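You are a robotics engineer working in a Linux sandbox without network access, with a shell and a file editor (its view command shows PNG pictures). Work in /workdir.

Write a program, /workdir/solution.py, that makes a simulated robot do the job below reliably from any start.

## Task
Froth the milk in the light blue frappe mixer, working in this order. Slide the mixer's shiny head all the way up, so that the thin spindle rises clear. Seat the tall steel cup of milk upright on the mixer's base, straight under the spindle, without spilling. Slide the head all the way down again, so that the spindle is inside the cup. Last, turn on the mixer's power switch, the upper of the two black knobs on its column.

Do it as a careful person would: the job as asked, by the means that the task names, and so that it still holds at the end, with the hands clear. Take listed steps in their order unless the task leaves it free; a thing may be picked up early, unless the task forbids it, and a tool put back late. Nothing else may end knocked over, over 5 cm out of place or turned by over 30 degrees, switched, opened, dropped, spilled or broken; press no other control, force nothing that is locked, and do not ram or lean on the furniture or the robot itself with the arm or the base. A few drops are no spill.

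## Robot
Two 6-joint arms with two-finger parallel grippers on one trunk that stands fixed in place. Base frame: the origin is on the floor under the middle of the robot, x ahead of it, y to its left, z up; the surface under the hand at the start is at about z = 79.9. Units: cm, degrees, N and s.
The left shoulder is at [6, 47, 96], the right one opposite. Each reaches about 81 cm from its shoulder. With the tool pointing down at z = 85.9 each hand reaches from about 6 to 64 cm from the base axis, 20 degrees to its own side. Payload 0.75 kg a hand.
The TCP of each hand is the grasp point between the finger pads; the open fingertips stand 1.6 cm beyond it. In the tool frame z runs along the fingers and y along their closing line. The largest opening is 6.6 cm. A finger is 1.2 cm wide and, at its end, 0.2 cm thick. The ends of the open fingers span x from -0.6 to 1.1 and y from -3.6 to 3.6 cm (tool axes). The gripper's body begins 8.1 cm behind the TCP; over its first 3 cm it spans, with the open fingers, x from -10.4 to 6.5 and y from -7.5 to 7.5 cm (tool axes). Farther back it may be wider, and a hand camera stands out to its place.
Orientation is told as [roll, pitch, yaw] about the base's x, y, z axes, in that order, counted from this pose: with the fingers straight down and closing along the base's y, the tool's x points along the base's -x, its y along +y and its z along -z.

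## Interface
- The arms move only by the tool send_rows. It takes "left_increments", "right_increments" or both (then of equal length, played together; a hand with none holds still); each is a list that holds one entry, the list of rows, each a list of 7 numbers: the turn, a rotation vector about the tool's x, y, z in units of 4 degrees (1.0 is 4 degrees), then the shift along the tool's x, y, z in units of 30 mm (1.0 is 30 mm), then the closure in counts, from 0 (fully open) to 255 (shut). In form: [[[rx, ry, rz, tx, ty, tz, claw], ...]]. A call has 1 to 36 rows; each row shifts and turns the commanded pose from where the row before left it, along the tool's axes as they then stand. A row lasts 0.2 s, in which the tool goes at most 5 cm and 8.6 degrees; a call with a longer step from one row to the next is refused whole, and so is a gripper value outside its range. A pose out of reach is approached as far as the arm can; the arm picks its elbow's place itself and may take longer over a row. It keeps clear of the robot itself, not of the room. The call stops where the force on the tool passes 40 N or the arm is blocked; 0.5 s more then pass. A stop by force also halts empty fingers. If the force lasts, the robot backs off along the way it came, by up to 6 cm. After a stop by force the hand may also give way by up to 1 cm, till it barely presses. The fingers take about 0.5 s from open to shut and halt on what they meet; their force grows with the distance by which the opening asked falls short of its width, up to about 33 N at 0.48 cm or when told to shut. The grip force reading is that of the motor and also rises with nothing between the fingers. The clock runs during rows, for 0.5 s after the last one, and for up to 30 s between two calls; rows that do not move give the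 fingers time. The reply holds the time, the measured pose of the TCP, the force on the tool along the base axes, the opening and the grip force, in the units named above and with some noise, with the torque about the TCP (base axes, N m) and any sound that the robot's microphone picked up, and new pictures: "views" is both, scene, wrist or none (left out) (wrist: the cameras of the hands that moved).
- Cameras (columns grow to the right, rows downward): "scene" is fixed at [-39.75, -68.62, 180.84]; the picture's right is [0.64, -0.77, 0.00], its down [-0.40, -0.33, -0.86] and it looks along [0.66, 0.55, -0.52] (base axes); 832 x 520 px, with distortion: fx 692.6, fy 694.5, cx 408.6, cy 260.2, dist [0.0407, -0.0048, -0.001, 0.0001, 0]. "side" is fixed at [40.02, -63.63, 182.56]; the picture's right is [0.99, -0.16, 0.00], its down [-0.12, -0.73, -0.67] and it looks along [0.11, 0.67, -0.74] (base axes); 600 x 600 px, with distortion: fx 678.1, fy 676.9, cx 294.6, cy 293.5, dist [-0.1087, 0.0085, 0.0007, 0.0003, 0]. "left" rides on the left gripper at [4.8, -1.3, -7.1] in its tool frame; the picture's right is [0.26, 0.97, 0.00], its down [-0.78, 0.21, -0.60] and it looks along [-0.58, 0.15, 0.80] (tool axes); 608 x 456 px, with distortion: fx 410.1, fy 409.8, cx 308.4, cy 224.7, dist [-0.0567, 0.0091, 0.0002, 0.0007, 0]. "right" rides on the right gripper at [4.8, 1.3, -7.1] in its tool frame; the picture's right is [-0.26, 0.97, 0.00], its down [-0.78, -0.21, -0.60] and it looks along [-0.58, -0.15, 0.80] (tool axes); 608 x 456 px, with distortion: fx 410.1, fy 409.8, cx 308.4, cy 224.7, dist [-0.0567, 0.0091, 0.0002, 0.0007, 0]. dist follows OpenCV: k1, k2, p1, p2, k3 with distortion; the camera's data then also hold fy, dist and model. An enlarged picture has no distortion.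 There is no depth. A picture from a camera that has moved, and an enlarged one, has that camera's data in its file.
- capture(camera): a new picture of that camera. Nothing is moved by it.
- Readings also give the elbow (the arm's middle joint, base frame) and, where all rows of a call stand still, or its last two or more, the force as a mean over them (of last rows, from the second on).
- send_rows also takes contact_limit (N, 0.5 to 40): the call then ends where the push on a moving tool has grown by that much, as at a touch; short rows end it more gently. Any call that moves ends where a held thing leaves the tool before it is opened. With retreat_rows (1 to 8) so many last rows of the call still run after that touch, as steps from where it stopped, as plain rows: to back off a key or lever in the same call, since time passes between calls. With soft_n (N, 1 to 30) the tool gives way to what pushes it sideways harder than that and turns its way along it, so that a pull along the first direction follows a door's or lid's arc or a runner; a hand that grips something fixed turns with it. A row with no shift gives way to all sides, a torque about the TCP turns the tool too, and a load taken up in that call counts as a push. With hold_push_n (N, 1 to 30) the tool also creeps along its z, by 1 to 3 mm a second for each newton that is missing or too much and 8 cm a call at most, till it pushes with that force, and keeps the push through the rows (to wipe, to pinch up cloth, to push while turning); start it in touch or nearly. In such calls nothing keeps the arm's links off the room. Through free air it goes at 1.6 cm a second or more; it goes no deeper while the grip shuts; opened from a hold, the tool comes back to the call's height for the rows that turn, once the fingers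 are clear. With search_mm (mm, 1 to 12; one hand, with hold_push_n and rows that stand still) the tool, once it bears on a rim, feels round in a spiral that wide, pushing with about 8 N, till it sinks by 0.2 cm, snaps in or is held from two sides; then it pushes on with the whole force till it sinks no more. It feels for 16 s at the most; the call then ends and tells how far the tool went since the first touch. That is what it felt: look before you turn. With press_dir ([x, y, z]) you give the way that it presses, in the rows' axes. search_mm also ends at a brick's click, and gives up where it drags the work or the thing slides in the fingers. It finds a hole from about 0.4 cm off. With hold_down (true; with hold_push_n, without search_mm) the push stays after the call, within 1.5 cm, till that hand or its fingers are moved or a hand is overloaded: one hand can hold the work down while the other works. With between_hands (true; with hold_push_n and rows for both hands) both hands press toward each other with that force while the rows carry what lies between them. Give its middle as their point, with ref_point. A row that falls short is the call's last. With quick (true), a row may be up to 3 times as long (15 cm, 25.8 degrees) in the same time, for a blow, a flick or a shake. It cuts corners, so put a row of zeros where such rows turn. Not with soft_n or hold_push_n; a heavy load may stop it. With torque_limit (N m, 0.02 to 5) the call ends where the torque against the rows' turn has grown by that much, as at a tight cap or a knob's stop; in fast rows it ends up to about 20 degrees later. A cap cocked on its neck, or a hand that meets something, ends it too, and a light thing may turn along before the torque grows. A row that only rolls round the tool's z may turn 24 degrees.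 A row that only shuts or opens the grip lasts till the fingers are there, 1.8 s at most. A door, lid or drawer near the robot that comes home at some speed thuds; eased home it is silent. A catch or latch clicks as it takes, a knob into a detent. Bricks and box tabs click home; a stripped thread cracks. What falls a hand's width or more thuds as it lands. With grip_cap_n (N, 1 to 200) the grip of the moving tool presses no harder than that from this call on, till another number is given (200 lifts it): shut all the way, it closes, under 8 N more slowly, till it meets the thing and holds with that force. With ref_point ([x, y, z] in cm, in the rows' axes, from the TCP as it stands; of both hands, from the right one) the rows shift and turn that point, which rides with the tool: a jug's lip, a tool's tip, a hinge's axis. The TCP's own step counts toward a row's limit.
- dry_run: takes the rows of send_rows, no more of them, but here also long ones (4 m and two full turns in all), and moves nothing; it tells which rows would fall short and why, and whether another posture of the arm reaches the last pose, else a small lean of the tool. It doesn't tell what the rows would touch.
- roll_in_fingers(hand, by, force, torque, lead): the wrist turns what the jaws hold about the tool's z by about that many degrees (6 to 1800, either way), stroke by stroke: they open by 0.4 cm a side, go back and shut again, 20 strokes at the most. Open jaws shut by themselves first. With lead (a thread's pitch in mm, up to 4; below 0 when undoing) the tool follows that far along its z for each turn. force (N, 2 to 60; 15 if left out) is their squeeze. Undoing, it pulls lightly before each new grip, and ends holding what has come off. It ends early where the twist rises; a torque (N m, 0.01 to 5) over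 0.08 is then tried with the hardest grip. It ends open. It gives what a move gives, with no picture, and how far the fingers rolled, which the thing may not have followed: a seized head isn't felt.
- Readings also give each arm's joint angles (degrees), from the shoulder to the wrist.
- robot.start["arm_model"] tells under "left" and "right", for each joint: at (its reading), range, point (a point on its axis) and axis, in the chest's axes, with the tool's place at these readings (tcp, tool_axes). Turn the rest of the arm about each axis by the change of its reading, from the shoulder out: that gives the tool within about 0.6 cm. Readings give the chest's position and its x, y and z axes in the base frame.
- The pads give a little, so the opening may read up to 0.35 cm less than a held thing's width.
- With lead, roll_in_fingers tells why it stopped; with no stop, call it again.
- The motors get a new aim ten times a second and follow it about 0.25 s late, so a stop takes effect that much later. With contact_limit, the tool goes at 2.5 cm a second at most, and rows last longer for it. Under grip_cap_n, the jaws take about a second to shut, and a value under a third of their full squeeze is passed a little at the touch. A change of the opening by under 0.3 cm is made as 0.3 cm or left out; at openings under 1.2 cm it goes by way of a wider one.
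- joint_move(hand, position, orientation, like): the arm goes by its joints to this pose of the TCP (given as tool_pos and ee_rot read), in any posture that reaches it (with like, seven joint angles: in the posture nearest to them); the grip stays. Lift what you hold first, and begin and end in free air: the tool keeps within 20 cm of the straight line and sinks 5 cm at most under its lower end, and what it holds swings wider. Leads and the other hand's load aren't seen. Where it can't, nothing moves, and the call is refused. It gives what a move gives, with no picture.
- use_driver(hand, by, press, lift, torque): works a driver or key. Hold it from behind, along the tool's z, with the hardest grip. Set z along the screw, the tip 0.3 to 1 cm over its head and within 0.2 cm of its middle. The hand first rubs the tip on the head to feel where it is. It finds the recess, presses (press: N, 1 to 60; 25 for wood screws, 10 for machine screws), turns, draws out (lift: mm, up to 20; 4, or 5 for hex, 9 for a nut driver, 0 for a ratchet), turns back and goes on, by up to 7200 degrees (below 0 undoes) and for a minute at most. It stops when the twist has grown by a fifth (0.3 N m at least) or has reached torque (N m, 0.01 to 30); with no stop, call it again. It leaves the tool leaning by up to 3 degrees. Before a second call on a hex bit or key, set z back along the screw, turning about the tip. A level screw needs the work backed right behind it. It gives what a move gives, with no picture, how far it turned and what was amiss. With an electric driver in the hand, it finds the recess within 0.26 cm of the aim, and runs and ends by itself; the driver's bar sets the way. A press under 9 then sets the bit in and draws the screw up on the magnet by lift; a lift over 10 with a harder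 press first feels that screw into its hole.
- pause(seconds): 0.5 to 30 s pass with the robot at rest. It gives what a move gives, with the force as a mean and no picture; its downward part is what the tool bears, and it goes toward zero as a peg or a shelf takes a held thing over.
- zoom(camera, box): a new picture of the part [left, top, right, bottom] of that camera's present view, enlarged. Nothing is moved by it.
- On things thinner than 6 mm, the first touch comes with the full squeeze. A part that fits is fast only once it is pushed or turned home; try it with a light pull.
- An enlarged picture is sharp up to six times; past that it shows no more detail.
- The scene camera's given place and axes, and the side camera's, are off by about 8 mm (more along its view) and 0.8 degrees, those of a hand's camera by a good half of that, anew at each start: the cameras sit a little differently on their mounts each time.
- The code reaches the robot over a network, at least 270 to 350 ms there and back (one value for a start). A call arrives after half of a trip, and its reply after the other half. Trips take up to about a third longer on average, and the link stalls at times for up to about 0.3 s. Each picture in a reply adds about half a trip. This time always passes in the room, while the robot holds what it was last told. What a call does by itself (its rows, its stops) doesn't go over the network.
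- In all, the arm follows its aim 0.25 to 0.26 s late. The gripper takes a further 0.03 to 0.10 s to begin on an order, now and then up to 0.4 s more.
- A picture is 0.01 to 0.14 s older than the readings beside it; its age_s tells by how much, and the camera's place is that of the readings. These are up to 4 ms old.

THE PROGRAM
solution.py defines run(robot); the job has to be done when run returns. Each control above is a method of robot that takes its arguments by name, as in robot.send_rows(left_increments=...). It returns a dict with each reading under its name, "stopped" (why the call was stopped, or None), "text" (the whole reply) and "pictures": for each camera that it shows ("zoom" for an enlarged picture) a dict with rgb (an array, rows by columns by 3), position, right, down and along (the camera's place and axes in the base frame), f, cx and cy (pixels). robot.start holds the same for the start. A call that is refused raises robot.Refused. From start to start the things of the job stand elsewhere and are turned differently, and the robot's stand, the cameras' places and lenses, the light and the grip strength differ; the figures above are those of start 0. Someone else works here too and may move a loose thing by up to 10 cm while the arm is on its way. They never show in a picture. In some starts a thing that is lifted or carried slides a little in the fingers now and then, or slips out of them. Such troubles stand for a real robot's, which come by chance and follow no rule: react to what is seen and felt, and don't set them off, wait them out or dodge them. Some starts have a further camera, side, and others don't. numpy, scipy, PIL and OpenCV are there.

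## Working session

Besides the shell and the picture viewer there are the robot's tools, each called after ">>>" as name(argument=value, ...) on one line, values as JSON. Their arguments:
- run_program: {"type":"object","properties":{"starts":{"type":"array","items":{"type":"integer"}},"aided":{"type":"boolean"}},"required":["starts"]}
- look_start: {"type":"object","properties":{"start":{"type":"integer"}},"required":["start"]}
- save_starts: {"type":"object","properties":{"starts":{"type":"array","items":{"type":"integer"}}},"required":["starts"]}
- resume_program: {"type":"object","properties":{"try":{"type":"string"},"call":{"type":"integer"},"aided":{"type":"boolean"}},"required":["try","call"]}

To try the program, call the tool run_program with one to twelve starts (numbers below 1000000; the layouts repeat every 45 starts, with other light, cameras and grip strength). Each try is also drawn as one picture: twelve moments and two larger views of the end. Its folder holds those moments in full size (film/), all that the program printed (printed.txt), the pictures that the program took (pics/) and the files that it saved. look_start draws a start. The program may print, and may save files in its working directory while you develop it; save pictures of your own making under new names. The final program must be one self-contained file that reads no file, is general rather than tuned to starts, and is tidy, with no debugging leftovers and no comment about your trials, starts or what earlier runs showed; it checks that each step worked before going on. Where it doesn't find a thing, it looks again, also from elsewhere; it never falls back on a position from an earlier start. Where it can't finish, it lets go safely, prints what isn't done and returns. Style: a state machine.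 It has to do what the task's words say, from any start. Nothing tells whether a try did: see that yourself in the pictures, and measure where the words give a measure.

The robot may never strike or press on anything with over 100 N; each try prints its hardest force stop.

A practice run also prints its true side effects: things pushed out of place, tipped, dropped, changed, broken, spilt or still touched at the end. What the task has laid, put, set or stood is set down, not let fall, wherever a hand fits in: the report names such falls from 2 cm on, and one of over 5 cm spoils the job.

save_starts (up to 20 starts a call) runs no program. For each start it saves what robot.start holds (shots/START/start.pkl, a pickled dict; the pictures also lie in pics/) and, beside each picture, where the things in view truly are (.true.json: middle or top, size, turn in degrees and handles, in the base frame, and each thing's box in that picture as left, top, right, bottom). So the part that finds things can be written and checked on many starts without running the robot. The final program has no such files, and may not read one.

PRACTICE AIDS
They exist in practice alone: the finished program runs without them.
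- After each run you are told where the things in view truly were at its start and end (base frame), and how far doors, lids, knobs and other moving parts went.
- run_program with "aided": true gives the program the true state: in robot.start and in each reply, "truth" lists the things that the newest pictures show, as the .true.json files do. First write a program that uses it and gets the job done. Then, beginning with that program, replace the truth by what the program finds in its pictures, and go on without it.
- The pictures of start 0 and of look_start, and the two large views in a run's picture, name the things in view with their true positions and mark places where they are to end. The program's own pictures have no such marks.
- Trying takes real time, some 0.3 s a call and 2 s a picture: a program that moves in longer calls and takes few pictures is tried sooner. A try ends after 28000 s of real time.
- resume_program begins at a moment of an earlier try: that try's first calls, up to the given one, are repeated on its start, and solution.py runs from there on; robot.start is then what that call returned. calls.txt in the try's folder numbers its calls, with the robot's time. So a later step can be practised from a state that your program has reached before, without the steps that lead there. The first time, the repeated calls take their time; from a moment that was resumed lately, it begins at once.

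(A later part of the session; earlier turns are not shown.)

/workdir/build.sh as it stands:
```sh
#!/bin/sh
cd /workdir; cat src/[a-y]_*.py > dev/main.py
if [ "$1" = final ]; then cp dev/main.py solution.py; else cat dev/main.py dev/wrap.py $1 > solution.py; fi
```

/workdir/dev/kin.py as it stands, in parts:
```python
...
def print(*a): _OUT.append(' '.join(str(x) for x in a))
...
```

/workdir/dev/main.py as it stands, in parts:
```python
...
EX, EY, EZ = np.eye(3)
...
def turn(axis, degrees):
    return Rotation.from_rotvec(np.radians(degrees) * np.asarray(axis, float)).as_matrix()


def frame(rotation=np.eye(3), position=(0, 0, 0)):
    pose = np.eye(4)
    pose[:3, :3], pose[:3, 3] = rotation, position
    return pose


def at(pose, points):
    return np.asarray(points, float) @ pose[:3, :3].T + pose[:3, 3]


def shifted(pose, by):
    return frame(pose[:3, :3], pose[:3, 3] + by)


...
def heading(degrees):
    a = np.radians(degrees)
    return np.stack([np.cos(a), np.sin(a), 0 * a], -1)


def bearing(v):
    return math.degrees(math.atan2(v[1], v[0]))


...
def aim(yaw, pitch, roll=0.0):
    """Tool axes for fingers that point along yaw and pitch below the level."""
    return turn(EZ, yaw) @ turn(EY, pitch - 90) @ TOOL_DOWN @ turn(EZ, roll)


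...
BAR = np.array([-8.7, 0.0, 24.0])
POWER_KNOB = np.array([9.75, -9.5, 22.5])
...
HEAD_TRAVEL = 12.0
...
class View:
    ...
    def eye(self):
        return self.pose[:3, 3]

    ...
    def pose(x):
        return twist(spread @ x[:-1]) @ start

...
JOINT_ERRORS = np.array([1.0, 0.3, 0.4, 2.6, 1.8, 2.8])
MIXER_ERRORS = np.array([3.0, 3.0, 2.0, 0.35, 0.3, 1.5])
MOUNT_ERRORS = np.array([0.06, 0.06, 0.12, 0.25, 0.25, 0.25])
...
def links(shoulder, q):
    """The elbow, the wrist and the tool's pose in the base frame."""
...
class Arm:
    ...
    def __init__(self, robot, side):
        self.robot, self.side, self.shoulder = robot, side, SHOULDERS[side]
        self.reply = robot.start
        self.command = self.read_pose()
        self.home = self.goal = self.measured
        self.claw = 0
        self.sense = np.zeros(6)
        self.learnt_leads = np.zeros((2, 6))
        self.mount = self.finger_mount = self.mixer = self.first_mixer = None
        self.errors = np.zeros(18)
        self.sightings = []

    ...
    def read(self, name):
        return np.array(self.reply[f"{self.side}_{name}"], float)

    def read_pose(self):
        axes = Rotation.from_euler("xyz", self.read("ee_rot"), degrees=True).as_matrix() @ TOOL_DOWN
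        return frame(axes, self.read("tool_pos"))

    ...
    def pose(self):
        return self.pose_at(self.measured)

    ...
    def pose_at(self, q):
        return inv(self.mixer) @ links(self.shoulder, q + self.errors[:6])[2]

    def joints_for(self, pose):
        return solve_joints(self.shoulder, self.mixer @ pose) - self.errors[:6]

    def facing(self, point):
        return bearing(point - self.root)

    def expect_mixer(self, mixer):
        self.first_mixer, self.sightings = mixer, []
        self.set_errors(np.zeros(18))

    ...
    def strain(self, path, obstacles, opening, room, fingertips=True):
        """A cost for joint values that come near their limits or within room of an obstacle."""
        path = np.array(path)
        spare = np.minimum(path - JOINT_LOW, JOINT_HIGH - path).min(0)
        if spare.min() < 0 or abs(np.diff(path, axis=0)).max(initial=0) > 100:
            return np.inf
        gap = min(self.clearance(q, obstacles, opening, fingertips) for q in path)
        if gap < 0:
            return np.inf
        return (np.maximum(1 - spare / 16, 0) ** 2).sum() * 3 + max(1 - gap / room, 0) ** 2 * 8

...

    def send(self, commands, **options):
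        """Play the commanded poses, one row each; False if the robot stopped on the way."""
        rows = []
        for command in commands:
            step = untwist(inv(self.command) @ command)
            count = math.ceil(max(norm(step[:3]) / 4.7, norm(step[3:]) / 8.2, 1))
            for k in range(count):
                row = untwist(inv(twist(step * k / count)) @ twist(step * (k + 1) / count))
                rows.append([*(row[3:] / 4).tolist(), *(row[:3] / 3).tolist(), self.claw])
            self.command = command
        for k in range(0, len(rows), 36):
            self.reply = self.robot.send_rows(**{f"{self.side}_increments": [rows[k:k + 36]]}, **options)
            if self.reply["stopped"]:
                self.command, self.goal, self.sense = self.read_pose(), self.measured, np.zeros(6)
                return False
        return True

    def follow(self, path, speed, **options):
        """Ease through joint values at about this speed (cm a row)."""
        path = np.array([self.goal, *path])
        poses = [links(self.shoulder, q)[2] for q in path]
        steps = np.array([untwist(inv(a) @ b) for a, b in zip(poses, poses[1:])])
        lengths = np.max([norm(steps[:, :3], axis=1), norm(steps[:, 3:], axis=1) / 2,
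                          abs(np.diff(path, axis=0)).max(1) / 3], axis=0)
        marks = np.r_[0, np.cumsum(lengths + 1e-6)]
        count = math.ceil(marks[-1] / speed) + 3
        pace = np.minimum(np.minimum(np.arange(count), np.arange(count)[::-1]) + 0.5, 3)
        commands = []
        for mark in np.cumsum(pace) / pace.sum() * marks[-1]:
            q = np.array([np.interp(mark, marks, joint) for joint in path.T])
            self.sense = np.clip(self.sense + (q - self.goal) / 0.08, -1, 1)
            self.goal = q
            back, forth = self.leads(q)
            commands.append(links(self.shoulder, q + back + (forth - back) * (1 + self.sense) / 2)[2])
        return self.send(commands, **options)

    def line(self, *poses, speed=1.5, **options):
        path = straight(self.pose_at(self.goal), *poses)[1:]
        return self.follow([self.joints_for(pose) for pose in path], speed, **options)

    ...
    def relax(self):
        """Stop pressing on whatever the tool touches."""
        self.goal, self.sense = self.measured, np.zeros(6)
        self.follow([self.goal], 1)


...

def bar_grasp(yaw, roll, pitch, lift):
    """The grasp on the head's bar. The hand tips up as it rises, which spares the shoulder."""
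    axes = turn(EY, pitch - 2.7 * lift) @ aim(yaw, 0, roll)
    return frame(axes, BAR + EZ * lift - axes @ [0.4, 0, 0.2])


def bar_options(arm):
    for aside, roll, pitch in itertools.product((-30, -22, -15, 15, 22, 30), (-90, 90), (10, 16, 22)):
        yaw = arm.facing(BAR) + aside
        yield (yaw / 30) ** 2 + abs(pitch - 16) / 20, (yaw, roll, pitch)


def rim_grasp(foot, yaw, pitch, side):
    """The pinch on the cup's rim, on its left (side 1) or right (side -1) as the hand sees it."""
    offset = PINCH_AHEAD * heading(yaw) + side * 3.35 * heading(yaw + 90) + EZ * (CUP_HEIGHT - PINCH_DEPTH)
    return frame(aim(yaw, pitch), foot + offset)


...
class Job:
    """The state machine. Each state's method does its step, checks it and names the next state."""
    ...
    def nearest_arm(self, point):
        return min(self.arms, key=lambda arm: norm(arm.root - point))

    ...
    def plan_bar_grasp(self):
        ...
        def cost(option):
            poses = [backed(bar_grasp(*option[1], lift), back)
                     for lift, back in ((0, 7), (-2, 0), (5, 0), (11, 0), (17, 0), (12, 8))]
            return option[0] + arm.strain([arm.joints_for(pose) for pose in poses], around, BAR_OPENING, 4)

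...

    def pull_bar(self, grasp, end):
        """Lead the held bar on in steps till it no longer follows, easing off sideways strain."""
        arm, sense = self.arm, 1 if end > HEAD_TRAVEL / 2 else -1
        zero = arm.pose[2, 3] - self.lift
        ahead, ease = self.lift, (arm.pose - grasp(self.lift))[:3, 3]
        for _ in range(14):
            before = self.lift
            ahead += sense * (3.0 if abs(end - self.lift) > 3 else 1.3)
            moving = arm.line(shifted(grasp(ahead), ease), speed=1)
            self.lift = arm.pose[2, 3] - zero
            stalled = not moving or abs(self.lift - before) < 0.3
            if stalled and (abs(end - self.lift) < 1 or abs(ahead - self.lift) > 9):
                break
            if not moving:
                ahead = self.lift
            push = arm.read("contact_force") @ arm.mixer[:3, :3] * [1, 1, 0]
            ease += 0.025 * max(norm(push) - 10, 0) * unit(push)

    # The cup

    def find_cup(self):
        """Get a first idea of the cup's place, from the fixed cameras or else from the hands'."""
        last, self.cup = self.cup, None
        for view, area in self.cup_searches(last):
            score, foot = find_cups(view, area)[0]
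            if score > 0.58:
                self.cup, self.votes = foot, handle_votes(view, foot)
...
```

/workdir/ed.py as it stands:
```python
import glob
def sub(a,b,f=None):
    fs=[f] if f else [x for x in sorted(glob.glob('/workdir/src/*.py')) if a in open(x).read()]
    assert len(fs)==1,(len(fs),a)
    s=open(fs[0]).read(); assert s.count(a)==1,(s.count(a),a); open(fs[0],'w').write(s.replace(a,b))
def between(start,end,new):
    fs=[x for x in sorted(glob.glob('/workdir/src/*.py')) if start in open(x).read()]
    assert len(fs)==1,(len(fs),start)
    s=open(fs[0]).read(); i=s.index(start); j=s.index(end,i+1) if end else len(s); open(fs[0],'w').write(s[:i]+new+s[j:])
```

```bash
cd /workdir && cat summ.py | head -30; python3 - <<'E'
from ed import *
sub('''MIXER_ERRORS =''','''JOINT_STIFFNESS = np.array([3.8, 3.5, 3.6, 0.7, 1.5, 0.3])
MIXER_ERRORS =''')
sub('''        self.learnt_leads = np.zeros((2, 6))
''','''        self.learnt_leads = np.zeros((2, 6))
        self.push = np.zeros(3)
''')
sub('''    def send(self, commands''','''    def bend(self, q, push):
        """How far the soft joints give way when the tool pushes with this force."""
        levers = [(self.pose_at(q + step) - self.pose_at(q - step))[:3, 3] for step in np.eye(6) / 2]
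        return np.degrees(levers @ push / 100) / JOINT_STIFFNESS

    def send(self, commands''')
sub('''                self.command, self.goal, self.sense = self.read_pose(), self.measured, np.zeros(6)
''','''                self.command, self.goal = self.read_pose(), self.measured
                self.sense, self.push = np.zeros(6), np.zeros(3)
''')
sub('''    def follow(self, path, speed, **options):
        """Ease through joint values at about this speed (cm a row)."""''','''    def follow(self, path, speed, push=None, **options):
        """Ease through joint values at about this speed (cm a row), ending with this push on the work."""''')
sub('''        for mark in np.cumsum(pace) / pace.sum() * marks[-1]:
            q = np.array([np.interp(mark, marks, joint) for joint in path.T])
''','''        old_push, self.push = self.push, self.push if push is None else np.array(push, float)
        for share in np.cumsum(pace) / pace.sum():
            q = np.array([np.interp(share * marks[-1], marks, joint) for joint in path.T])
''')
sub('''            commands.append(links(self.shoulder, q + back + (forth - back) * (1 + self.sense) / 2)[2])
''','''            lead = back + (forth - back) * (1 + self.sense) / 2
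            if old_push.any() or self.push.any():
                lead += self.bend(q, old_push + share * (self.push - old_push))
            commands.append(links(self.shoulder, q + lead)[2])
''')
sub('''        self.follow([self.goal], 1)
''','''        self.follow([self.goal], 1, push=np.zeros(3))
''')
between('def bar_grasp','def rim_grasp','''def bar_grasp(yaw, roll, pitch, lift):
    """The grasp on the head's bar. The hand tips up as it rises, so that the arm need not stretch."""
    axes = turn(EY, pitch - 1.3 * lift) @ aim(yaw, 0, roll)
    return frame(axes, BAR + EZ * lift - axes @ [0.4, 0, 0.2])


def bar_options(arm):
    for aside, roll, pitch in itertools.product((-30, -22, -15, 15, 22, 30), (-90, 90), (16, 22, 28)):
        yaw = arm.facing(BAR) + aside
        yield (yaw / 30) ** 2 + abs(pitch - 28) / 20, (yaw, roll, pitch)


''')
between('    def pull_bar','    # The cup','''    def pull_bar(self, grasp, end):
        """Lead the held bar on in short steps, pushing harder while it sticks and easing sideways strain."""
        arm, sense = self.arm, 1 if end > HEAD_TRAVEL / 2 else -1
        offset = (arm.pose - grasp(self.lift))[:3, 3]
        zero = arm.pose[2, 3] - self.lift
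        ahead, push, stalls = self.lift, np.zeros(3), 0
        for _ in range(40):
            before = self.lift
            ahead = sense * max(sense * ahead, sense * self.lift + 1)
            arm.line(shifted(grasp(ahead), offset), speed=1, push=push)
            self.lift = arm.pose[2, 3] - zero
            stalls = stalls + 1 if sense * (self.lift - before) < 0.5 else 0
            if (stalls >= 3 and abs(end - self.lift) < 1.2) or abs(push[2]) > 36:
                break
            push += 0.35 * arm.read("contact_force") @ arm.mixer[:3, :3] * [1, 1, 0] + 3 * sense * bool(stalls) * EZ

''')
sub('((0, 7), (-2, 0), (5, 0), (11, 0), (17, 0), (12, 8))','((0, 7), (-1, 0), (4, 0), (8, 0), (13, 0), (12, 8))')
E
./build.sh
cat > off.py <<'E'
import sys,pickle,json,glob; sys.path.insert(0,'dev')
from main import *
np.set_printoptions(suppress=True,linewidth=200,precision=2)
def fake(s):
    T={}
    for f in glob.glob(f'shots/{s}/**/*.true.json',recursive=True):
        d=json.load(open(f)); d=d if isinstance(d,list) else d['things']
        for t in d: T[t['name']]=t
    d=np.array(T['power switch of the frappe mixer']['pivot'])-T['mixer head']['handles'][0]
    M=frame(turn(EZ,bearing(d)-bearing([18.7,-9.5])),T['mixer cup stand']['top'])
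    class R: start=pickle.load(open(f'shots/{s}/start.pkl','rb'))
    j=Job(R)
    for a in j.arms:
        sign=1 if a.side=='right' else -1
        a.finger_mount=frame(turn(EZ, 90 + sign * 14.85) @ turn(EX, -36.65), (4.8, sign * 1.3, -7.1)); a.expect_mixer(M)
    c=T['tall mixer cup']; j.cup=at(inv(M),np.array(c['centre'])+1.65*heading(c.get('yaw',0))-5.75*EZ); j.cup[2]=-3
    j.votes[round((c.get('yaw',0)+180-bearing(M[:,0]))%360/3)%120]=9
    j.arm=j.nearest_arm(POWER_KNOB)
    return j
if __name__=='__main__':
  for s in range(45):
    j=fake(s); g=j.plan_bar_grasp(); a=j.arm
    q=np.array([a.joints_for(g(l)) for l in (0,1,11,12)])
    print(s,a.side[0],np.round(g.args),int(a.facing(BAR)),q[0].round(),q[3].round(),(q[1]-q[0])[:3],(q[3]-q[2])[:3])
E
python3 off.py
```

```text
import pickle,json,glob,os,sys
import numpy as np
def truth(s):
    T={}
    for f in glob.glob(f'shots/{s}/pics/*.true.json'):
        for t in json.load(open(f))['things']:
            T.setdefault(t['name'],t)
    return T
if __name__=='__main__':
  for s in sorted(int(x) for x in os.listdir('shots')):
    d=pickle.load(open(f'shots/{s}/start.pkl','rb'))
    T=truth(s)
    c=T.get('tall mixer cup',{}); h=T.get('mixer head',{}); st=T.get('mixer cup stand',{}); k=T.get('power switch of the frappe mixer',{})
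    sc=d['pictures']['scene']
    print(s,'side' if 'side' in d['pictures'] else '    ','cup',c.get('centre'),c.get('size'),c.get('yaw'),'| st',st.get('top'),st.get('yaw'),'| hd',h.get('handles'),h.get('now'),h.get('shut_open'),'| kn',k.get('handles'),k.get('now'),k.get('axis'))
  for s in sorted(int(x) for x in os.listdir('shots')):
    d=pickle.load(open(f'shots/{s}/start.pkl','rb'))
    sc=d['pictures']['scene']
    print(s,sc['position'],sc['along'],sc['f'],sc['rgb'].shape,d['left_tool_pos'],d['chest position'], d['pictures']['side']['position'] if 'side' in d['pictures'] else '')
0 r [ -1. -90.  28.] 28 [ 45.  25.  74. -58.  44. -19.] [ 46.  21.  67. -70.  45. -17.] [ 0.16 -0.51 -0.33] [ 0.08 -0.13 -0.86]
1 r [ 22. -90.  28.] 43 [ 54.  36.  54. -43.  36. -30.] [ 56.  36.  42. -52.  39. -34.] [ 0.17 -0.34 -0.59] [ 0.09  0.24 -1.56]
2 r [ -3. -90.  28.] 26 [ 43.  27.  72. -58.  44. -20.] [ 44.  22.  66. -70.  45. -16.] [ 0.15 -0.54 -0.27] [ 0.08 -0.15 -0.82]
3 r [ 11. -90.  28.] 40 [ 53.  25.  73. -58.  42. -14.] [ 55.  22.  65. -69.  45. -15.] [ 0.19 -0.45 -0.43] [ 0.1  -0.08 -0.94]
4 r [ 16. -90.  28.] 46 [ 51.  32.  62. -54.  42. -16.] [ 52.  30.  52. -65.  45. -20.] [ 0.19 -0.38 -0.51] [ 0.1   0.04 -1.16]
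5 r [ 16. -90.  28.] 46 [ 53.  30.  64. -54.  43. -17.] [ 55.  28.  53. -64.  46. -21.] [ 0.19 -0.35 -0.58] [ 0.1   0.07 -1.21]
6 r [ 13. -90.  28.] 42 [ 55.  33.  62. -54.  43. -19.] [ 57.  30.  52. -65.  46. -21.] [ 0.18 -0.4  -0.47] [ 0.09  0.03 -1.13]
7 r [  8. -90.  28.] 38 [ 46.  22.  78. -59.  42. -14.] [ 47.  18.  70. -70.  45. -14.] [ 0.2  -0.46 -0.43] [ 0.1  -0.11 -0.9 ]
8 r [ 16. -90.  22.] 46 [ 55.  37.  56. -61.  42. -14.] [ 57.  36.  44. -70.  44. -19.] [ 0.15 -0.3  -0.6 ] [ 0.05  0.21 -1.46]
9 r [ -2. -90.  28.] 28 [ 46.  30.  62. -53.  46. -26.] [ 47.  28.  54. -64.  47. -25.] [ 0.15 -0.45 -0.38] [ 0.08 -0.   -1.06]
10 r [  1. -90.  28.] 22 [ 37.  23.  78. -54.  34. -25.] [ 38.  18.  72. -67.  34. -19.] [ 0.14 -0.58 -0.24] [ 0.07 -0.2  -0.76]
11 r [ 13. -90.  28.] 42 [ 50.  22.  77. -58.  42. -12.] [ 52.  19.  68. -70.  45. -14.] [ 0.21 -0.43 -0.5 ] [ 0.11 -0.07 -0.96]
12 r [  1. -90.  28.] 30 [ 46.  28.  70. -57.  43. -19.] [ 47.  24.  64. -69.  45. -17.] [ 0.16 -0.51 -0.3 ] [ 0.09 -0.13 -0.85]
13 r [ -3. -90.  28.] 19 [ 35.  19.  80. -54.  35. -27.] [ 36.  15.  74. -66.  35. -21.] [ 0.13 -0.56 -0.3 ] [ 0.07 -0.17 -0.81]
14 r [ 16. -90.  28.] 45 [ 51.  32.  61. -53.  44. -19.] [ 53.  30.  50. -63.  46. -23.] [ 0.19 -0.34 -0.59] [ 0.1   0.11 -1.29]
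15 r [ 15. -90.  28.] 44 [ 55.  31.  63. -54.  43. -18.] [ 56.  29.  53. -65.  46. -20.] [ 0.19 -0.38 -0.52] [ 0.1   0.04 -1.16]
16 r [ 16. -90.  28.] 45 [ 52.  32.  62. -54.  43. -17.] [ 53.  30.  52. -65.  46. -20.] [ 0.19 -0.37 -0.53] [ 0.1   0.05 -1.17]
17 r [ 10. -90.  28.] 40 [ 51.  29.  67. -56.  43. -17.] [ 52.  26.  59. -67.  45. -18.] [ 0.19 -0.44 -0.42] [ 0.1  -0.05 -0.99]
18 l [ 2. 90. 28.] -20 [-24.   6. 102.  66.  32.  12.] [-26.   0.  96.  77.  35.   8.] [-0.17 -0.66 -0.33] [-0.09 -0.28 -0.72]
19 r [ 10. -90.  28.] 39 [ 48.  27.  69. -55.  43. -18.] [ 49.  24.  60. -66.  46. -19.] [ 0.19 -0.41 -0.48] [ 0.1  -0.02 -1.04]
20 r [  3. -90.  28.] 24 [ 38.  28.  70. -50.  35. -29.] [ 39.  24.  63. -63.  35. -24.] [ 0.13 -0.55 -0.24] [ 0.07 -0.15 -0.83]
21 r [ 15. -90.  28.] 44 [ 53.  33.  60. -52.  44. -20.] [ 55.  31.  49. -63.  47. -24.] [ 0.19 -0.34 -0.57] [ 0.1   0.12 -1.3 ]
22 r [ 28. -90.  28.] 49 [ 54.  36.  56. -46.  34. -24.] [ 56.  35.  43. -54.  37. -30.] [ 0.17 -0.32 -0.66] [ 0.09  0.23 -1.58]
23 r [ 10. -90.  28.] 39 [ 47.  24.  73. -56.  43. -16.] [ 49.  22.  64. -68.  45. -17.] [ 0.19 -0.43 -0.47] [ 0.1  -0.05 -0.99]
24 r [ 12. -90.  28.] 42 [ 55.  31.  65. -55.  42. -17.] [ 57.  28.  56. -67.  45. -18.] [ 0.19 -0.43 -0.43] [ 0.1  -0.03 -1.03]
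25 r [  7. -90.  28.] 37 [ 50.  27.  68. -55.  44. -20.] [ 52.  24.  60. -66.  46. -20.] [ 0.18 -0.43 -0.44] [ 0.09 -0.03 -1.02]
26 r [  2. -90.  28.] 24 [ 38.  24.  73. -50.  35. -29.] [ 40.  20.  66. -63.  35. -24.] [ 0.14 -0.53 -0.3 ] [ 0.07 -0.13 -0.86]
27 r [ 16. -90.  28.] 45 [ 49.  38.  53. -51.  44. -21.] [ 51.  37.  41. -61.  47. -25.] [ 0.18 -0.34 -0.55] [ 0.09  0.2  -1.45]
28 r [ 10. -90.  28.] 39 [ 49.  23.  75. -58.  42. -14.] [ 51.  20.  67. -69.  45. -15.] [ 0.2  -0.45 -0.44] [ 0.1  -0.09 -0.93]
29 r [ 16. -90.  28.] 45 [ 56.  30.  66. -55.  42. -15.] [ 58.  27.  56. -66.  45. -18.] [ 0.19 -0.39 -0.51] [ 0.1   0.01 -1.1 ]
30 r [  2. -90.  28.] 32 [ 44.  31.  61. -52.  46. -25.] [ 46.  29.  53. -64.  47. -24.] [ 0.16 -0.43 -0.4 ] [ 0.08  0.02 -1.09]
31 r [ -1. -90.  28.] 21 [ 34.  29.  68. -50.  36. -31.] [ 35.  24.  62. -63.  35. -25.] [ 0.12 -0.56 -0.21] [ 0.06 -0.15 -0.83]
32 r [  8. -90.  28.] 38 [ 47.  22.  79. -60.  41. -11.] [ 49.  18.  72. -72.  44. -11.] [ 0.2  -0.5  -0.38] [ 0.1  -0.15 -0.84]
33 l [ 3. 90. 28.] -19 [-25.   4. 102.  63.  33.  15.] [-26.  -1.  95.  74.  35.  11.] [-0.17 -0.63 -0.37] [-0.09 -0.25 -0.77]
34 r [  2. -90.  28.] 31 [ 46.  24.  75. -58.  43. -17.] [ 48.  20.  68. -70.  45. -15.] [ 0.17 -0.5  -0.34] [ 0.09 -0.13 -0.85]
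35 r [ 10. -90.  28.] 40 [ 49.  22.  78. -59.  41. -12.] [ 51.  19.  70. -71.  45. -13.] [ 0.2  -0.46 -0.44] [ 0.1  -0.11 -0.9 ]
36 r [ 24. -90.  28.] 46 [ 55.  36.  56. -45.  35. -27.] [ 57.  35.  44. -54.  38. -31.] [ 0.17 -0.34 -0.6 ] [ 0.09  0.2  -1.49]
37 r [  9. -90.  28.] 39 [ 46.  26.  70. -56.  43. -18.] [ 48.  23.  62. -67.  46. -18.] [ 0.19 -0.42 -0.46] [ 0.1  -0.04 -1.  ]
38 r [  1. -90.  28.] 30 [ 46.  30.  65. -54.  45. -23.] [ 48.  27.  57. -66.  46. -21.] [ 0.16 -0.47 -0.35] [ 0.08 -0.05 -0.97]
39 r [ 10. -90.  28.] 39 [ 46.  23.  76. -59.  41. -12.] [ 48.  20.  69. -71.  45. -13.] [ 0.2  -0.46 -0.42] [ 0.1  -0.11 -0.9 ]
40 r [ 14. -90.  28.] 44 [ 56.  27.  71. -58.  41. -12.] [ 58.  24.  62. -69.  44. -14.] [ 0.2  -0.43 -0.45] [ 0.1  -0.07 -0.97]
41 r [  1. -90.  28.] 23 [ 37.  29.  68. -50.  35. -30.] [ 38.  25.  62. -62.  35. -25.] [ 0.13 -0.56 -0.21] [ 0.07 -0.14 -0.83]
42 r [  6. -90.  28.] 35 [ 50.  32.  61. -53.  45. -23.] [ 52.  30.  53. -65.  46. -22.] [ 0.17 -0.44 -0.39] [ 0.09 -0.   -1.06]
43 r [  9. -90.  28.] 39 [ 44.  23.  77. -58.  42. -13.] [ 46.  19.  69. -70.  45. -14.] [ 0.2  -0.46 -0.44] [ 0.1  -0.1  -0.91]
44 r [ 10. -90.  28.] 39 [ 44.  32.  62. -53.  44. -21.] [ 45.  29.  53. -64.  46. -22.] [ 0.18 -0.41 -0.45] [ 0.09  0.02 -1.11]
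```

```bash
cd /workdir && python3 - <<'E'
from ed import *
sub('pitch - 1.3 * lift)','pitch - (1.35 + 0.04 * lift) * lift)')
sub('(-90, 90), (16, 22, 28))','(-90, 90), (28, 25))')
E
./build.sh; python3 off.py | sed -n '1,3p;7,11p;19p;23p;28p'
```

```text
0 r [ -1. -90.  28.] 28 [ 45.  25.  74. -58.  44. -19.] [ 47.  20.  72. -83.  43.  -4.] [ 0.17 -0.53 -0.25] [ 0.08 -0.18 -0.12]
1 r [ 14. -90.  25.] 43 [ 57.  41.  47. -52.  46. -23.] [ 58.  39.  42. -75.  43. -17.] [ 0.17 -0.3  -0.55] [ 0.05  0.01 -0.45]
2 r [ -3. -90.  28.] 26 [ 43.  27.  72. -58.  44. -20.] [ 45.  22.  71. -84.  43.  -3.] [ 0.16 -0.55 -0.19] [ 0.08 -0.19 -0.1 ]
6 r [ 13. -90.  28.] 42 [ 55.  33.  62. -54.  43. -19.] [ 57.  29.  58. -78.  43.  -9.] [ 0.2  -0.42 -0.39] [ 0.09 -0.12 -0.22]
7 r [  8. -90.  28.] 38 [ 46.  22.  78. -59.  42. -14.] [ 48.  18.  75. -84.  43.  -2.] [ 0.21 -0.47 -0.36] [ 0.1  -0.15 -0.18]
8 r [ 16. -90.  28.] 46 [ 55.  38.  50. -49.  46. -24.] [ 57.  36.  44. -71.  44. -18.] [ 0.19 -0.3  -0.58] [ 0.09 -0.04 -0.38]
9 r [ -2. -90.  28.] 28 [ 46.  30.  62. -53.  46. -26.] [ 47.  26.  60. -78.  43. -12.] [ 0.16 -0.48 -0.28] [ 0.08 -0.16 -0.14]
10 r [  1. -90.  28.] 22 [ 37.  23.  78. -54.  34. -25.] [ 39.  18.  77. -86.  32.  -1.] [ 0.14 -0.59 -0.16] [ 0.07 -0.21 -0.09]
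18 l [ 2. 90. 28.] -20 [-24.   6. 102.  66.  32.  12.] [-26.   0. 100.  94.  35.  -9.] [-0.18 -0.66 -0.26] [-0.09 -0.23 -0.13]
22 r [ 20. -90.  28.] 49 [ 57.  41.  46. -48.  46. -23.] [ 59.  40.  39. -70.  44. -21.] [ 0.19 -0.24 -0.68] [ 0.09  0.01 -0.51]
27 r [ 16. -90.  28.] 45 [ 49.  38.  53. -51.  44. -21.] [ 51.  35.  49. -75.  43. -14.] [ 0.19 -0.37 -0.46] [ 0.09 -0.09 -0.29]
```

```bash
cd /workdir && python3 - <<'E'
from ed import *
sub('(1.35 + 0.04 * lift)','(1.3 + 0.04 * lift)')
sub('''        return (np.maximum(1 - spare / 16, 0) ** 2).sum() * 3 + max(1 - gap / room, 0) ** 2 * 8''','''        cramp = np.maximum(1 - spare / [16, 16, 36, 16, 16, 16], 0) ** 2 @ [3, 3, 6, 3, 3, 3]
        return cramp + max(1 - gap / room, 0) ** 2 * 8''')
E
./build.sh; python3 off.py | sed -n '1,3p;7,11p;19p;23p;28p'
```

```text
0 r [ -1. -90.  28.] 28 [ 45.  25.  74. -58.  44. -19.] [ 47.  20.  71. -82.  43.  -5.] [ 0.17 -0.52 -0.29] [ 0.09 -0.18 -0.15]
1 r [ 22. -90.  25.] 43 [ 54.  36.  57. -50.  34. -24.] [ 56.  33.  51. -74.  32. -15.] [ 0.16 -0.35 -0.52] [ 0.05 -0.03 -0.47]
2 r [ -3. -90.  28.] 26 [ 43.  27.  72. -58.  44. -20.] [ 45.  22.  70. -83.  43.  -4.] [ 0.16 -0.54 -0.24] [ 0.08 -0.2  -0.12]
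6 r [ 13. -90.  28.] 42 [ 55.  33.  62. -54.  43. -19.] [ 57.  29.  58. -77.  43. -10.] [ 0.19 -0.41 -0.43] [ 0.1  -0.12 -0.25]
7 r [  8. -90.  28.] 38 [ 46.  22.  78. -59.  42. -14.] [ 48.  18.  74. -83.  43.  -3.] [ 0.2  -0.47 -0.4 ] [ 0.1  -0.15 -0.21]
8 r [ 24. -90.  25.] 46 [ 53.  33.  61. -53.  32. -19.] [ 54.  31.  55. -77.  32. -11.] [ 0.16 -0.36 -0.54] [ 0.06 -0.04 -0.47]
9 r [ -2. -90.  28.] 28 [ 46.  30.  62. -53.  46. -26.] [ 47.  26.  60. -76.  44. -13.] [ 0.16 -0.46 -0.33] [ 0.08 -0.16 -0.17]
10 r [  1. -90.  28.] 22 [ 37.  23.  78. -54.  34. -25.] [ 39.  18.  76. -84.  32.  -3.] [ 0.14 -0.58 -0.21] [ 0.07 -0.22 -0.11]
18 l [ 2. 90. 28.] -20 [-24.   6. 102.  66.  32.  12.] [-26.   0. 100.  93.  35.  -8.] [-0.17 -0.66 -0.3 ] [-0.09 -0.24 -0.15]
22 r [ 28. -90.  25.] 49 [ 55.  36.  58. -53.  32. -18.] [ 56.  33.  52. -76.  32. -13.] [ 0.16 -0.34 -0.59] [ 0.06 -0.01 -0.56]
27 r [ 24. -90.  28.] 45 [ 47.  34.  61. -48.  32. -22.] [ 49.  30.  57. -74.  32. -13.] [ 0.18 -0.42 -0.46] [ 0.09 -0.11 -0.35]
```

>>> run_program(starts=[6], aided=true)

```text
start 6: the program ran to its end; ended at 261 s after 141 calls; force stops 25, the hardest at 40 N; side effects: none; picture: runs/015_start6/film.png
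truly, at the start (base frame, cm): mixer head middle [62.2, 0.1, 106.5], slid to 12.0 (shut 0.0, open 12.0); tall mixer cup middle [48.0, 18.0, 85.4], turned -95.0 degrees; mixer cup stand top [61.2, 0.1, 82.6], turned -87.0 degrees; power switch of the frappe mixer middle [70.5, -9.0, 105.1], turned to 0.0 degrees (shut 0.0, open 90.0); juicer cover middle [47.3, 55.2, 117.1], turned to 0.0 degrees (shut 0.0, open 95.0); sparkling water key middle [52.6, -43.4, 114.1], slid to -0.0 (shut 0.0, open 0.4); power switch of the orange juicer middle [47.2, 41.5, 131.6], turned to 90.0 degrees (shut 0.0, open 90.0); juicer start key middle [47.4, 52.5, 131.6], slid to -0.0 (shut 0.0, open 0.4); still water key middle [52.2, -33.4, 114.1], slid to -0.0 (shut 0.0, open 0.4); right squeezing drum middle [57.6, 48.9, 118.6], turned to -0.0 degrees (shut 0.0, open 360.0); left squeezing drum middle [57.0, 62.9, 118.6], turned to -0.0 degrees (shut 0.0, open 360.0); power switch of the cream whipper middle [55.3, -73.8, 99.6], turned to 90.0 degrees (shut 0.0, open 90.0); peel drawer middle [53.2, 65.8, 88.1], slid to 0.0 (shut 0.0, open 11.0)
truly, at the end (base frame, cm): mixer head middle [62.2, 0.1, 114.5], slid to 3.98 (shut 0.0, open 12.0); tall mixer cup middle [48.0, 18.0, 85.4], turned -95.0 degrees; mixer cup stand top [61.2, 0.1, 82.6], turned -87.0 degrees; power switch of the frappe mixer middle [70.5, -9.0, 105.1], turned to 0.0 degrees (shut 0.0, open 90.0); juicer cover middle [47.3, 55.2, 117.1], turned to 0.0 degrees (shut 0.0, open 95.0); sparkling water key middle [52.6, -43.4, 114.1], slid to -0.0 (shut 0.0, open 0.4); power switch of the orange juicer middle [47.2, 41.5, 131.6], turned to 90.0 degrees (shut 0.0, open 90.0); juicer start key middle [47.4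, 52.5, 131.6], slid to -0.0 (shut 0.0, open 0.4); still water key middle [52.2, -33.4, 114.1], slid to -0.0 (shut 0.0, open 0.4); right squeezing drum middle [57.6, 48.9, 118.6], turned to -0.0 degrees (shut 0.0, open 360.0); left squeezing drum middle [57.0, 62.9, 118.6], turned to -0.0 degrees (shut 0.0, open 360.0); power switch of the cream whipper middle [55.3, -73.8, 99.6], turned to 90.0 degrees (shut 0.0, open 90.0); peel drawer middle [53.2, 65.8, 88.1], slid to 0.0 (shut 0.0, open 11.0)
truly, parts that move: mixer head slides from 0 (shut) to 120 (open) mm: 120 at the start, 39.8 to 120 on the way, 39.8 at the end; power switch of the frappe mixer turns from 0 (shut) to 90 (open) degrees: 0 at the start, 0 to 0 on the way, 0 at the end; juicer cover turns from 0 (shut) to 95 (open) degrees: 0 at the start, 0 to 0 on the way, 0 at the end; sparkling water key slides from 0 (shut) to 4 (open) mm: -0 at the start, -0 to -0 on the way, -0 at the end; power switch of the orange juicer turns from 0 (shut) to 90 (open) degrees: 90 at the start, 90 to 90 on the way, 90 at the end; juicer start key slides from 0 (shut) to 4 (open) mm: -0 at the start, -0 to -0 on the way, -0 at the end; still water key slides from 0 (shut) to 4 (open) mm: -0 at the start, -0 to -0 on the way, -0 at the end; right squeezing drum turns from 0 (shut) to 360 (open) degrees: -0 at the start, -0 to -0 on the way, -0 at the end
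Could not raise the head: it kept failing. Not done: raise the head, find the cup, seat the cup, lower the head, turn on the power.
[1, 6, 0, 0, 0, 0, 0] stops 40
```

```bash
cd /workdir && cat > o.sh <<'E'
#!/bin/sh
# o.sh run from to
sed -n "$2,$3p" runs/$1*/out.txt | sed -E 's/ \((right|left) hand\): the force on the tool passed its limit at/ F/; s/\(the readings.*//; s/stopped in/STOP/' | cut -c1-${4:-200}
E
chmod +x o.sh; ./o.sh 015 15 45 | sed -E 's/C\[.*h82//'
cat > an12.py <<'E'
import sys,pickle; sys.path.insert(0,'dev')
import numpy as np
np.set_printoptions(suppress=True,linewidth=200,precision=2,floatmode='fixed',sign=' ')
L=[e for e in pickle.load(open(sys.argv[1]+'/log.pkl','rb')) if e['tag']!='view']
for p,e in list(zip(L,L[1:]))[int(sys.argv[2]):int(sys.argv[3])]:
    if e['r']['stopped']: print('stop',e['q']-p['q']);continue
    s=e['side']; a=np.radians(e['q'][0]); F=np.array(e['r'][s+'_contact_force'])
    print('dq',e['q']-p['q'],'d',e['cmd']-e['q'],'F',np.array([[np.cos(a),np.sin(a),0],[-np.sin(a),np.cos(a),0],[0,0,1]])@F,e['r'][s+'_ft_torque'])
E
python3 an12.py runs/015_start6 8 24
```

```text
28.2 r grip<slide_head [-8.7 0.3 24.3] e [0.2 0. 0.2] F [-4 -5 2] w 1.13 q [54 34 60 -52 45 -19]  H0.0 K0.0
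30.0 r line<pull_bar [-8.7 0.3 24.4] e [-0. -0. -1.] F [-10 -18 -21] w 1.13 q [54 34 59 -52 47 -20]  H0.0 K0.0
31.6 r line<pull_bar [-8.8 0.3 24.4] e [-0.1 -0. -1. ] F [8 9 -16] w 1.13 q [54 34 59 -52 47 -20]  H0.0 K0.0
33.2 r line<pull_bar [-8.8 0.3 24.4] e [-0.1 0. -1. ] F [6 8 -18] w 1.13 q [54 34 58 -52 47 -21]  H0.0 K0.0
34.8 r line<pull_bar [-8.8 0.2 24.7] e [0. 0. 0.] F [-4 -7 -1] w 1.13 q [54 34 58 -52 47 -20]  H0.3 K0.0 STOP row 4 F 40 N 
36.8 r line<pull_bar [-8.8 0.3 24.8] e [0. 0. 0.] F [-5 -5 -2] w 1.13 q [54 34 58 -52 47 -20]  H0.4 K0.0 STOP row 4 F 40 N 
38.4 r line<pull_bar [-8.7 0.3 24.9] e [0. 0.1 -0.9] F [-3 2 -26] w 1.13 q [54 34 58 -52 47 -20]  H0.6 K0.0
40.2 r line<pull_bar [-8.7 0.3 25. ] e [0. 0. 0.] F [-5 -4 0] w 1.13 q [54 34 58 -53 47 -20]  H0.6 K0.0 STOP row 4 F 40 N 
42.1 r line<pull_bar [-8.7 0.3 25.1] e [0. 0. 0.] F [-4 -2 1] w 1.13 q [54 34 58 -54 47 -20]  H0.8 K0.0 STOP row 4 (right hand): the arm was blocked (hand on something outside
43.8 r line<pull_bar [-8.7 0.3 25.1] e [0. 0. 0.] F [-8 -9 -2] w 1.13 q [54 34 58 -53 47 -20]  H0.8 K0.0 STOP row 4 F 40 N 
45.5 r line<pull_bar [-8.7 0.3 25.5] e [0. 0. 0.] F [-1 1 2] w 1.13 q [54 34 58 -54 47 -20]  H1.1 K0.0 STOP row 4 F 40 N 
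47.2 r line<pull_bar [-8.7 0.3 25.5] e [0. 0. 0.] F [-1 1 2] w 1.13 q [54 34 58 -54 47 -20]  H1.2 K0.0 STOP row 4 (right hand): the arm was blocked (hand on something outside)
49.2 r line<pull_bar [-8.7 0.4 25.8] e [0. 0. 0.] F [-1 1 2] w 1.13 q [54 34 58 -55 47 -19]  H1.4 K0.0 STOP row 6 (right hand): the arm was blocked (hand on something outside)
51.0 r line<pull_bar [-8.7 0.4 25.9] e [0. 0. 0.] F [-1 2 2] w 1.13 q [54 34 58 -54 47 -20]  H1.6 K0.0 STOP row 6 (right hand): the arm was blocked (hand on something outside)
53.1 r line<pull_bar [-8.7 0.4 26.3] e [0. 0. 0.] F [-2 3 2] w 1.13 q [54 34 58 -56 47 -19]  H2.0 K0.0 STOP row 7 (right hand): the arm was blocked (hand on something outside)
54.7 r relax<slide_head [-8.7 0.4 26.3] e [-0. -0. -0.] F [2 5 -2] w 1.1 q [54 34 58 -55 46 -19]  H2.0 K0.0
56.2 r grip<slide_head [-8.7 0.4 26.3] e [-0. 0. -0.] F [-3 -3 -6] w 4.42 q [54 34 58 -55 46 -20]  H2.0 K0.0
58.8 r line<slide_head [-15.8 -1.3 30.4] e [-0.1 -0.1 0.8] F [12 18 2] w 4.42 q [60 20 72 -58 50 -13]  H2.0 K0.0
62.4 r travel<look_at [-24.2 -14.2 26.4] e [0. -0. 0.7] F [10 12 5] w 4.42 q [45 -8 105 -5 40 12]  H2.0 K0.0
64.9 r grip<look_at [-24.2 -14.2 26.4] e [-0. 0. 0.7] F [1 0 0] w 6.6 q [45 -8 106 -5 40 12]  H2.0 K0.0
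look 5 r 5 dq [0. 0. -0.2 -1. -2.3 -1. ] off [-0. -0.05 0.25]
lift 0.62 2.05
== RAISE_HEAD -> RAISE_HEAD
69.1 r travel<slide_head [-15.3 -1.3 29.9] e [-0.1 -0.3 0.8] F [-8 -17 -5] w 6.6 q [59 21 72 -57 49 -13]  H2.0 K0.0
70.7 r grip<slide_head [-15.2 -1.2 30.1] e [-0. -0.1 1. ] F [2 2 4] w 4.39 q [59 21 72 -58 49 -13]  H2.0 K0.0
72.7 r line<slide_head [-11.7 -0.3 28.3] e [-0.1 -0. 0.9] F [-12 -16 -5] w 4.39 q [56 27 65 -55 47 -16]  H2.0 K0.0
74.2 r settle<slide_head [-11.6 -0.3 27.8] e [-0. -0.1 0.3] F [1 1 7] w 4.39 q [56 28 65 -56 47 -16]  H2.0 K0.0
76.4 r line<slide_head [-9. 0.5 25.6] e [-0. 0.1 -0.6] F [-14 -18 -4] w 4.39 q [54 33 59 -54 45 -18]  H2.0 K0.0
78.0 r settle<slide_head [-8.9 0.4 26.2] e [0. 0. 0.1] F [-1 -4 -5] w 4.39 q [54 33 58 -54 47 -19]  H2.0 K0.0
79.6 r grip<slide_head [-8.9 0.4 26.4] e [0. 0. 0.2] F [-1 -4 0] w 1.24 q [54 33 58 -55 47 -19]  H2.0 K0.0
81.4 r line<pull_bar [-8.9 0.4 26.4] e [-0. -0. -1.] F [1 -4 -10] w 1.24 q [54 33 58 -55 47 -19]  H2.0 K0.0
dq [ 0.20  0.41 -0.95  0.31  1.29 -1.15] d [-0.27 -2.85 -0.86 -0.81 -0.03  0.07] F [-20.29  -2.56 -21.20] [0.11, -0.28, 0.21]
dq [ 0.05  0.01 -0.05 -0.01  0.12 -0.30] d [-0.66 -3.67 -1.00 -1.37  0.43  0.39] F [ 11.74  -1.34 -15.70] [-0.13, 0.21, -0.21]
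dq [ 0.03  0.03 -0.11  0.02  0.12 -0.14] d [-0.64 -4.13 -1.37 -1.96 -0.20  0.54] F [ 10.48  -0.29 -17.60] [-0.19, 0.32, -0.29]
stop [ 0.04 -0.16 -0.15 -0.23  0.19  0.05]
stop [ 0.02  0.11 -0.28 -0.02  0.07  0.15]
dq [-0.03  0.04 -0.03 -0.28 -0.31  0.31] d [-0.53 -6.03 -1.55 -3.42 -1.35  0.63] F [  0.41   3.51 -25.90] [0.34, 0.21, 0.65]
stop [ 0.13 -0.06  0.07 -0.69  0.19 -0.12]
stop [ 0.02 -0.16  0.28 -0.60 -0.23  0.58]
stop [-0.10 -0.08 -0.04  0.52 -0.15 -0.48]
stop [ 0.17  0.01 -0.24 -0.92  0.25  0.13]
stop [-0.05 -0.10  0.06  0.12 -0.15  0.14]
stop [ 0.14 -0.02 -0.01 -0.99 -0.02  0.55]
stop [-0.10 -0.11 -0.18  0.67 -0.10 -0.58]
stop [ 0.17 -0.09  0.04 -1.69 -0.06  0.85]
dq [-0.15 -0.14  0.07  0.83 -0.28 -0.40] d [ 0.08 -1.11 -0.29 -0.52  0.02  0.35] F [ 5.35  1.64 -2.00] [-0.24, 0.01, -0.33]
dq [-0.01  0.04 -0.13  0.20  0.08 -0.20] d [ 0.09 -1.15 -0.15 -0.72 -0.06  0.54] F [-4.09  0.38 -6.00] [-0.17, -0.02, -0.14]
```

```bash
cd /workdir && python3 - <<'E'
import pickle,re
L=[e for e in pickle.load(open('runs/015_start6/log.pkl','rb')) if e['tag']!='view']
seen=set()
for e in L:
    s=e['r']['stopped']
    if s:
        k=re.sub(r'[\d.]+','',s)
        if k not in seen: seen.add(k); print(s)
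print(e['r'].keys()); print(e['r']['text'][:900])
E
python3 an12.py runs/015_start6 32 75
```

```text
stopped in row 4 (right hand): the force on the tool passed its limit at 40 N (the readings are from after the stop); the commanded pose is now the measured one
stopped in row 4 (right hand): the arm was blocked (hand on something outside); the commanded pose is now the measured one
dict_keys(['stopped', 'text', 't', 'left_tool_pos', 'left_ee_rot', 'left_contact_force', 'left_ft_torque', 'left_grip_width', 'left_grip_force', 'left_joint angles', 'left_elbow', 'right_tool_pos', 'right_ee_rot', 'right_contact_force', 'right_ft_torque', 'right_grip_width', 'right_grip_force', 'right_joint angles', 'right_elbow', "right joints allow a turn about the tool's z of", 'chest position', 'chest axes', 'stops so far', 'truth'])
t: 260.5
left_tool_pos: [30.01, 47.1, 115.72]
left_ee_rot: [0.0, 0.6, 0.1]
left_contact_force: [0.0, -0.9, -1.8]
left_ft_torque: [0.04, -0.34, 0.03]
left_grip_width: 6.6
left_grip_force: 0.1
left_joint angles: [-0.2, -19.2, 0.0, 90.9, -0.1, 108.9, -0.2]
left_elbow: [1.69, 47.0, 126.29]
right_tool_pos: [29.9, -47.5, 115.96]
right_ee_rot: [0.8, -0.6, 0.1]
right_contact_force: [1.7, 0.9, -6.6]
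right_ft_torque: [-0.07, -0.39, -0.04]
right_grip_width: 6.6
right_grip_force: 0.1
right_joint angles: [-1.8, -20.0, 0.0, 91.2, 0.8, 108.4, -1.7]
right_elbow: [1.31, -46.79, 126.19]
right joints allow a turn about the tool's z of: [170.0, -170.0]
chest position: [-0.01, 0.0, 96.0]
chest axes: [[1.0, 0.0, 0.0], [0.0, 1.0, 0.0], [0.0, 0.0, 1.0]]
stops so far: 40, the hardest at 40 N
dq [ 0.18  0.05 -1.01 -0.35  1.12 -0.37] d [ 0.33 -1.01 -0.23 -1.34  0.29  0.25] F [-3.31 -1.39 -5.30] [0.24, -0.04, 0.28]
dq [ 0.02  0.02 -0.17 -0.41 -0.02 -0.02] d [ 0.30 -1.04 -0.07 -0.93  0.31  0.26] F [-3.42 -1.59 -0.50] [0.03, -0.15, 0.13]
dq [-0.01 -0.01 -0.02  0.16  0.04 -0.13] d [ 0.49 -2.63 -0.94 -2.21  0.53  0.13] F [ -2.94  -3.46 -10.10] [0.35, 0.1, 0.26]
dq [ 0.02  0.01 -0.01 -0.00  0.02  0.01] d [ 0.24 -3.24 -1.27 -2.84  0.55  0.12] F [ 10.11  -2.60 -11.70] [0.29, 0.23, 0.11]
dq [ 0.01  0.04 -0.08  0.04  0.03 -0.26] d [ 0.18 -3.71 -1.64 -3.48  0.10  0.39] F [-15.57  -2.30 -23.10] [0.34, 0.25, 0.24]
dq [ 0.02  0.06 -0.25 -0.07  0.26 -0.41] d [-0.15 -4.55 -1.64 -3.99  0.26  0.80] F [-11.74  -1.64 -26.00] [0.27, 0.16, 0.41]
dq [ 0.07 -0.03  0.01 -0.57 -0.02  0.54] d [-0.42 -5.28 -1.96 -4.12  0.57  0.37] F [  0.65   1.32 -30.50] [0.27, 0.26, 0.26]
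dq [ 0.18  0.00 -0.28 -1.02  0.25  0.38] d [-0.48 -5.89 -2.11 -3.78  0.12  0.16] F [  5.78   2.75 -28.70] [0.3, 0.27, 0.47]
stop [ 0.14 -0.07 -0.21 -0.85  0.24  0.00]
stop [ 0.15 -0.02  0.01 -2.01  0.00  0.68]
stop [ 0.04 -0.03  0.02 -0.31  0.06  0.26]
stop [ 0.09  0.03 -0.11 -0.52  0.07  0.15]
stop [ 0.02 -0.03 -0.37 -0.09  0.17 -0.28]
stop [ 0.14 -0.01  0.01 -1.19  0.06  0.93]
stop [ 0.05  0.03 -0.12 -0.14  0.18 -0.01]
stop [ 0.07 -0.02  0.10 -0.90 -0.07  0.49]
dq [-0.01  0.00 -0.05  0.18  0.01 -0.06] d [ 0.17 -0.72 -0.04 -1.24  0.31  0.42] F [-10.94  -1.24  -7.50] [0.19, -0.24, 0.33]
dq [-0.01  0.02 -0.07 -0.26  0.06 -0.14] d [ 0.18 -0.74  0.03 -0.98  0.24  0.56] F [-3.59  0.44 -3.40] [0.15, 0.1, 0.18]
dq [  6.45 -13.48  15.70  -5.54   4.39   7.61] d [ 0.24 -1.29  0.10 -0.52  0.45  0.18] F [21.35 -1.72  2.50] [0.15, 0.06, 0.37]
dq [-16.01 -28.65  31.08  60.80  -8.76  21.05] d [ 0.36 -0.66  0.04 -1.15  0.18  1.34] F [ 15.22   1.28   5.50] [-0.3, 0.13, -0.01]
dq [-0.03 -0.07  0.20 -0.27 -0.21  0.70] d [ 0.39 -0.59 -0.16 -0.88  0.38  0.64] F [15.97 -1.20  5.40] [-0.25, 0.33, 0.01]
dq [ 14.36  29.56 -31.66 -55.98   6.51 -23.65] d [ 0.24  1.19 -0.62 -0.94  0.36  0.18] F [-18.84  -1.13  -4.90] [0.25, 0.08, 0.36]
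dq [ 0.07  0.06 -0.07 -0.67  0.02  0.36] d [ 0.17  1.13 -0.55 -0.27  0.34 -0.18] F [-13.53  -2.33  -2.70] [0.14, 0.09, 0.27]
dq [-3.05  6.29 -6.88  1.98 -1.85 -2.51] d [-0.24  0.99 -0.80  0.30 -0.13 -0.77] F [-19.69   1.92  -4.60] [-0.21, -0.03, -0.34]
dq [-2.49  5.60 -8.00  4.12 -1.70 -5.11] d [-0.06  0.64  0.01 -0.51  0.05  0.13] F [-20.99   0.56  -4.40] [-0.03, -0.05, -0.04]
dq [-0.07  0.02 -0.22  0.04 -0.19 -0.25] d [ 0.01  0.62  0.22 -0.55  0.23  0.38] F [-8.04 -0.08 -0.20] [-0.25, -0.08, -0.39]
dq [ 0.26  0.36 -0.34 -1.15  0.70  0.53] d [ 0.39  0.25 -0.63 -1.83  0.25  0.41] F [-27.89  -1.91 -10.00] [0.31, 0.07, 0.33]
dq [ 0.17  0.22 -0.36 -0.36  0.68 -0.00] d [-0.21 -0.99 -0.48 -2.10  0.38  0.41] F [-18.63  -0.59 -14.50] [0.18, 0.08, 0.36]
dq [ 0.10  0.10 -0.13 -0.31  0.39 -0.08] d [-0.56 -2.06 -0.62 -2.40  0.46  0.50] F [-14.00  -1.96 -20.90] [0.19, 0.1, 0.31]
dq [ 0.07  0.11 -0.20 -0.06  0.31 -0.02] d [-0.90 -3.00 -0.71 -2.97  0.50  0.52] F [-20.30  -0.23 -27.60] [0.11, -0.21, 0.35]
dq [ 0.01 -0.02  0.08 -0.08  0.03  0.23] d [-1.16 -3.93 -1.05 -3.47  0.99  0.30] F [ 16.02   0.78 -19.60] [0.23, 0.07, 0.43]
dq [ 0.00  0.01 -0.06  0.05  0.01 -0.29] d [-0.93 -4.25 -1.45 -3.99  0.29  0.59] F [ -4.72   1.71 -27.90] [-0.05, 0.27, -0.34]
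dq [ 0.04 -0.01 -0.02 -0.64 -0.10  0.42] d [-0.92 -4.88 -1.78 -3.82  0.35  0.16] F [  4.74   3.17 -26.40] [0.23, 0.25, 0.02]
stop [ 0.13 -0.06 -0.28 -0.89  0.20  0.27]
stop [ 0.05 -0.01  0.13 -0.51 -0.07  0.34]
stop [-0.01 -0.09  0.27 -0.37 -0.21  0.24]
stop [ 0.04  0.04 -0.01 -0.21  0.08  0.21]
stop [ 0.03 -0.05  0.13 -0.30 -0.13  0.14]
stop [ 0.01 -0.01  0.04 -0.57 -0.05  0.22]
stop [ 0.02 -0.07  0.01 -0.20 -0.04 -0.12]
dq [-0.02 -0.04  0.09 -0.02 -0.07  0.14] d [ 0.15 -0.79 -0.08 -0.86  0.24  0.13] F [ 5.33  0.02 -1.20] [0.23, -0.22, 0.3]
dq [-0.02  0.07  0.06 -0.42  0.02  0.21] d [ 0.17 -0.86 -0.14 -0.43  0.22 -0.08] F [ 22.92   1.08   4.40] [-0.11, 0.13, -0.27]
dq [  6.43 -13.31  15.89  -5.60   4.32   8.05] d [ 0.36 -1.48  0.31 -0.71  0.62  0.06] F [21.98 -2.10  2.60] [0.13, 0.07, 0.36]
```

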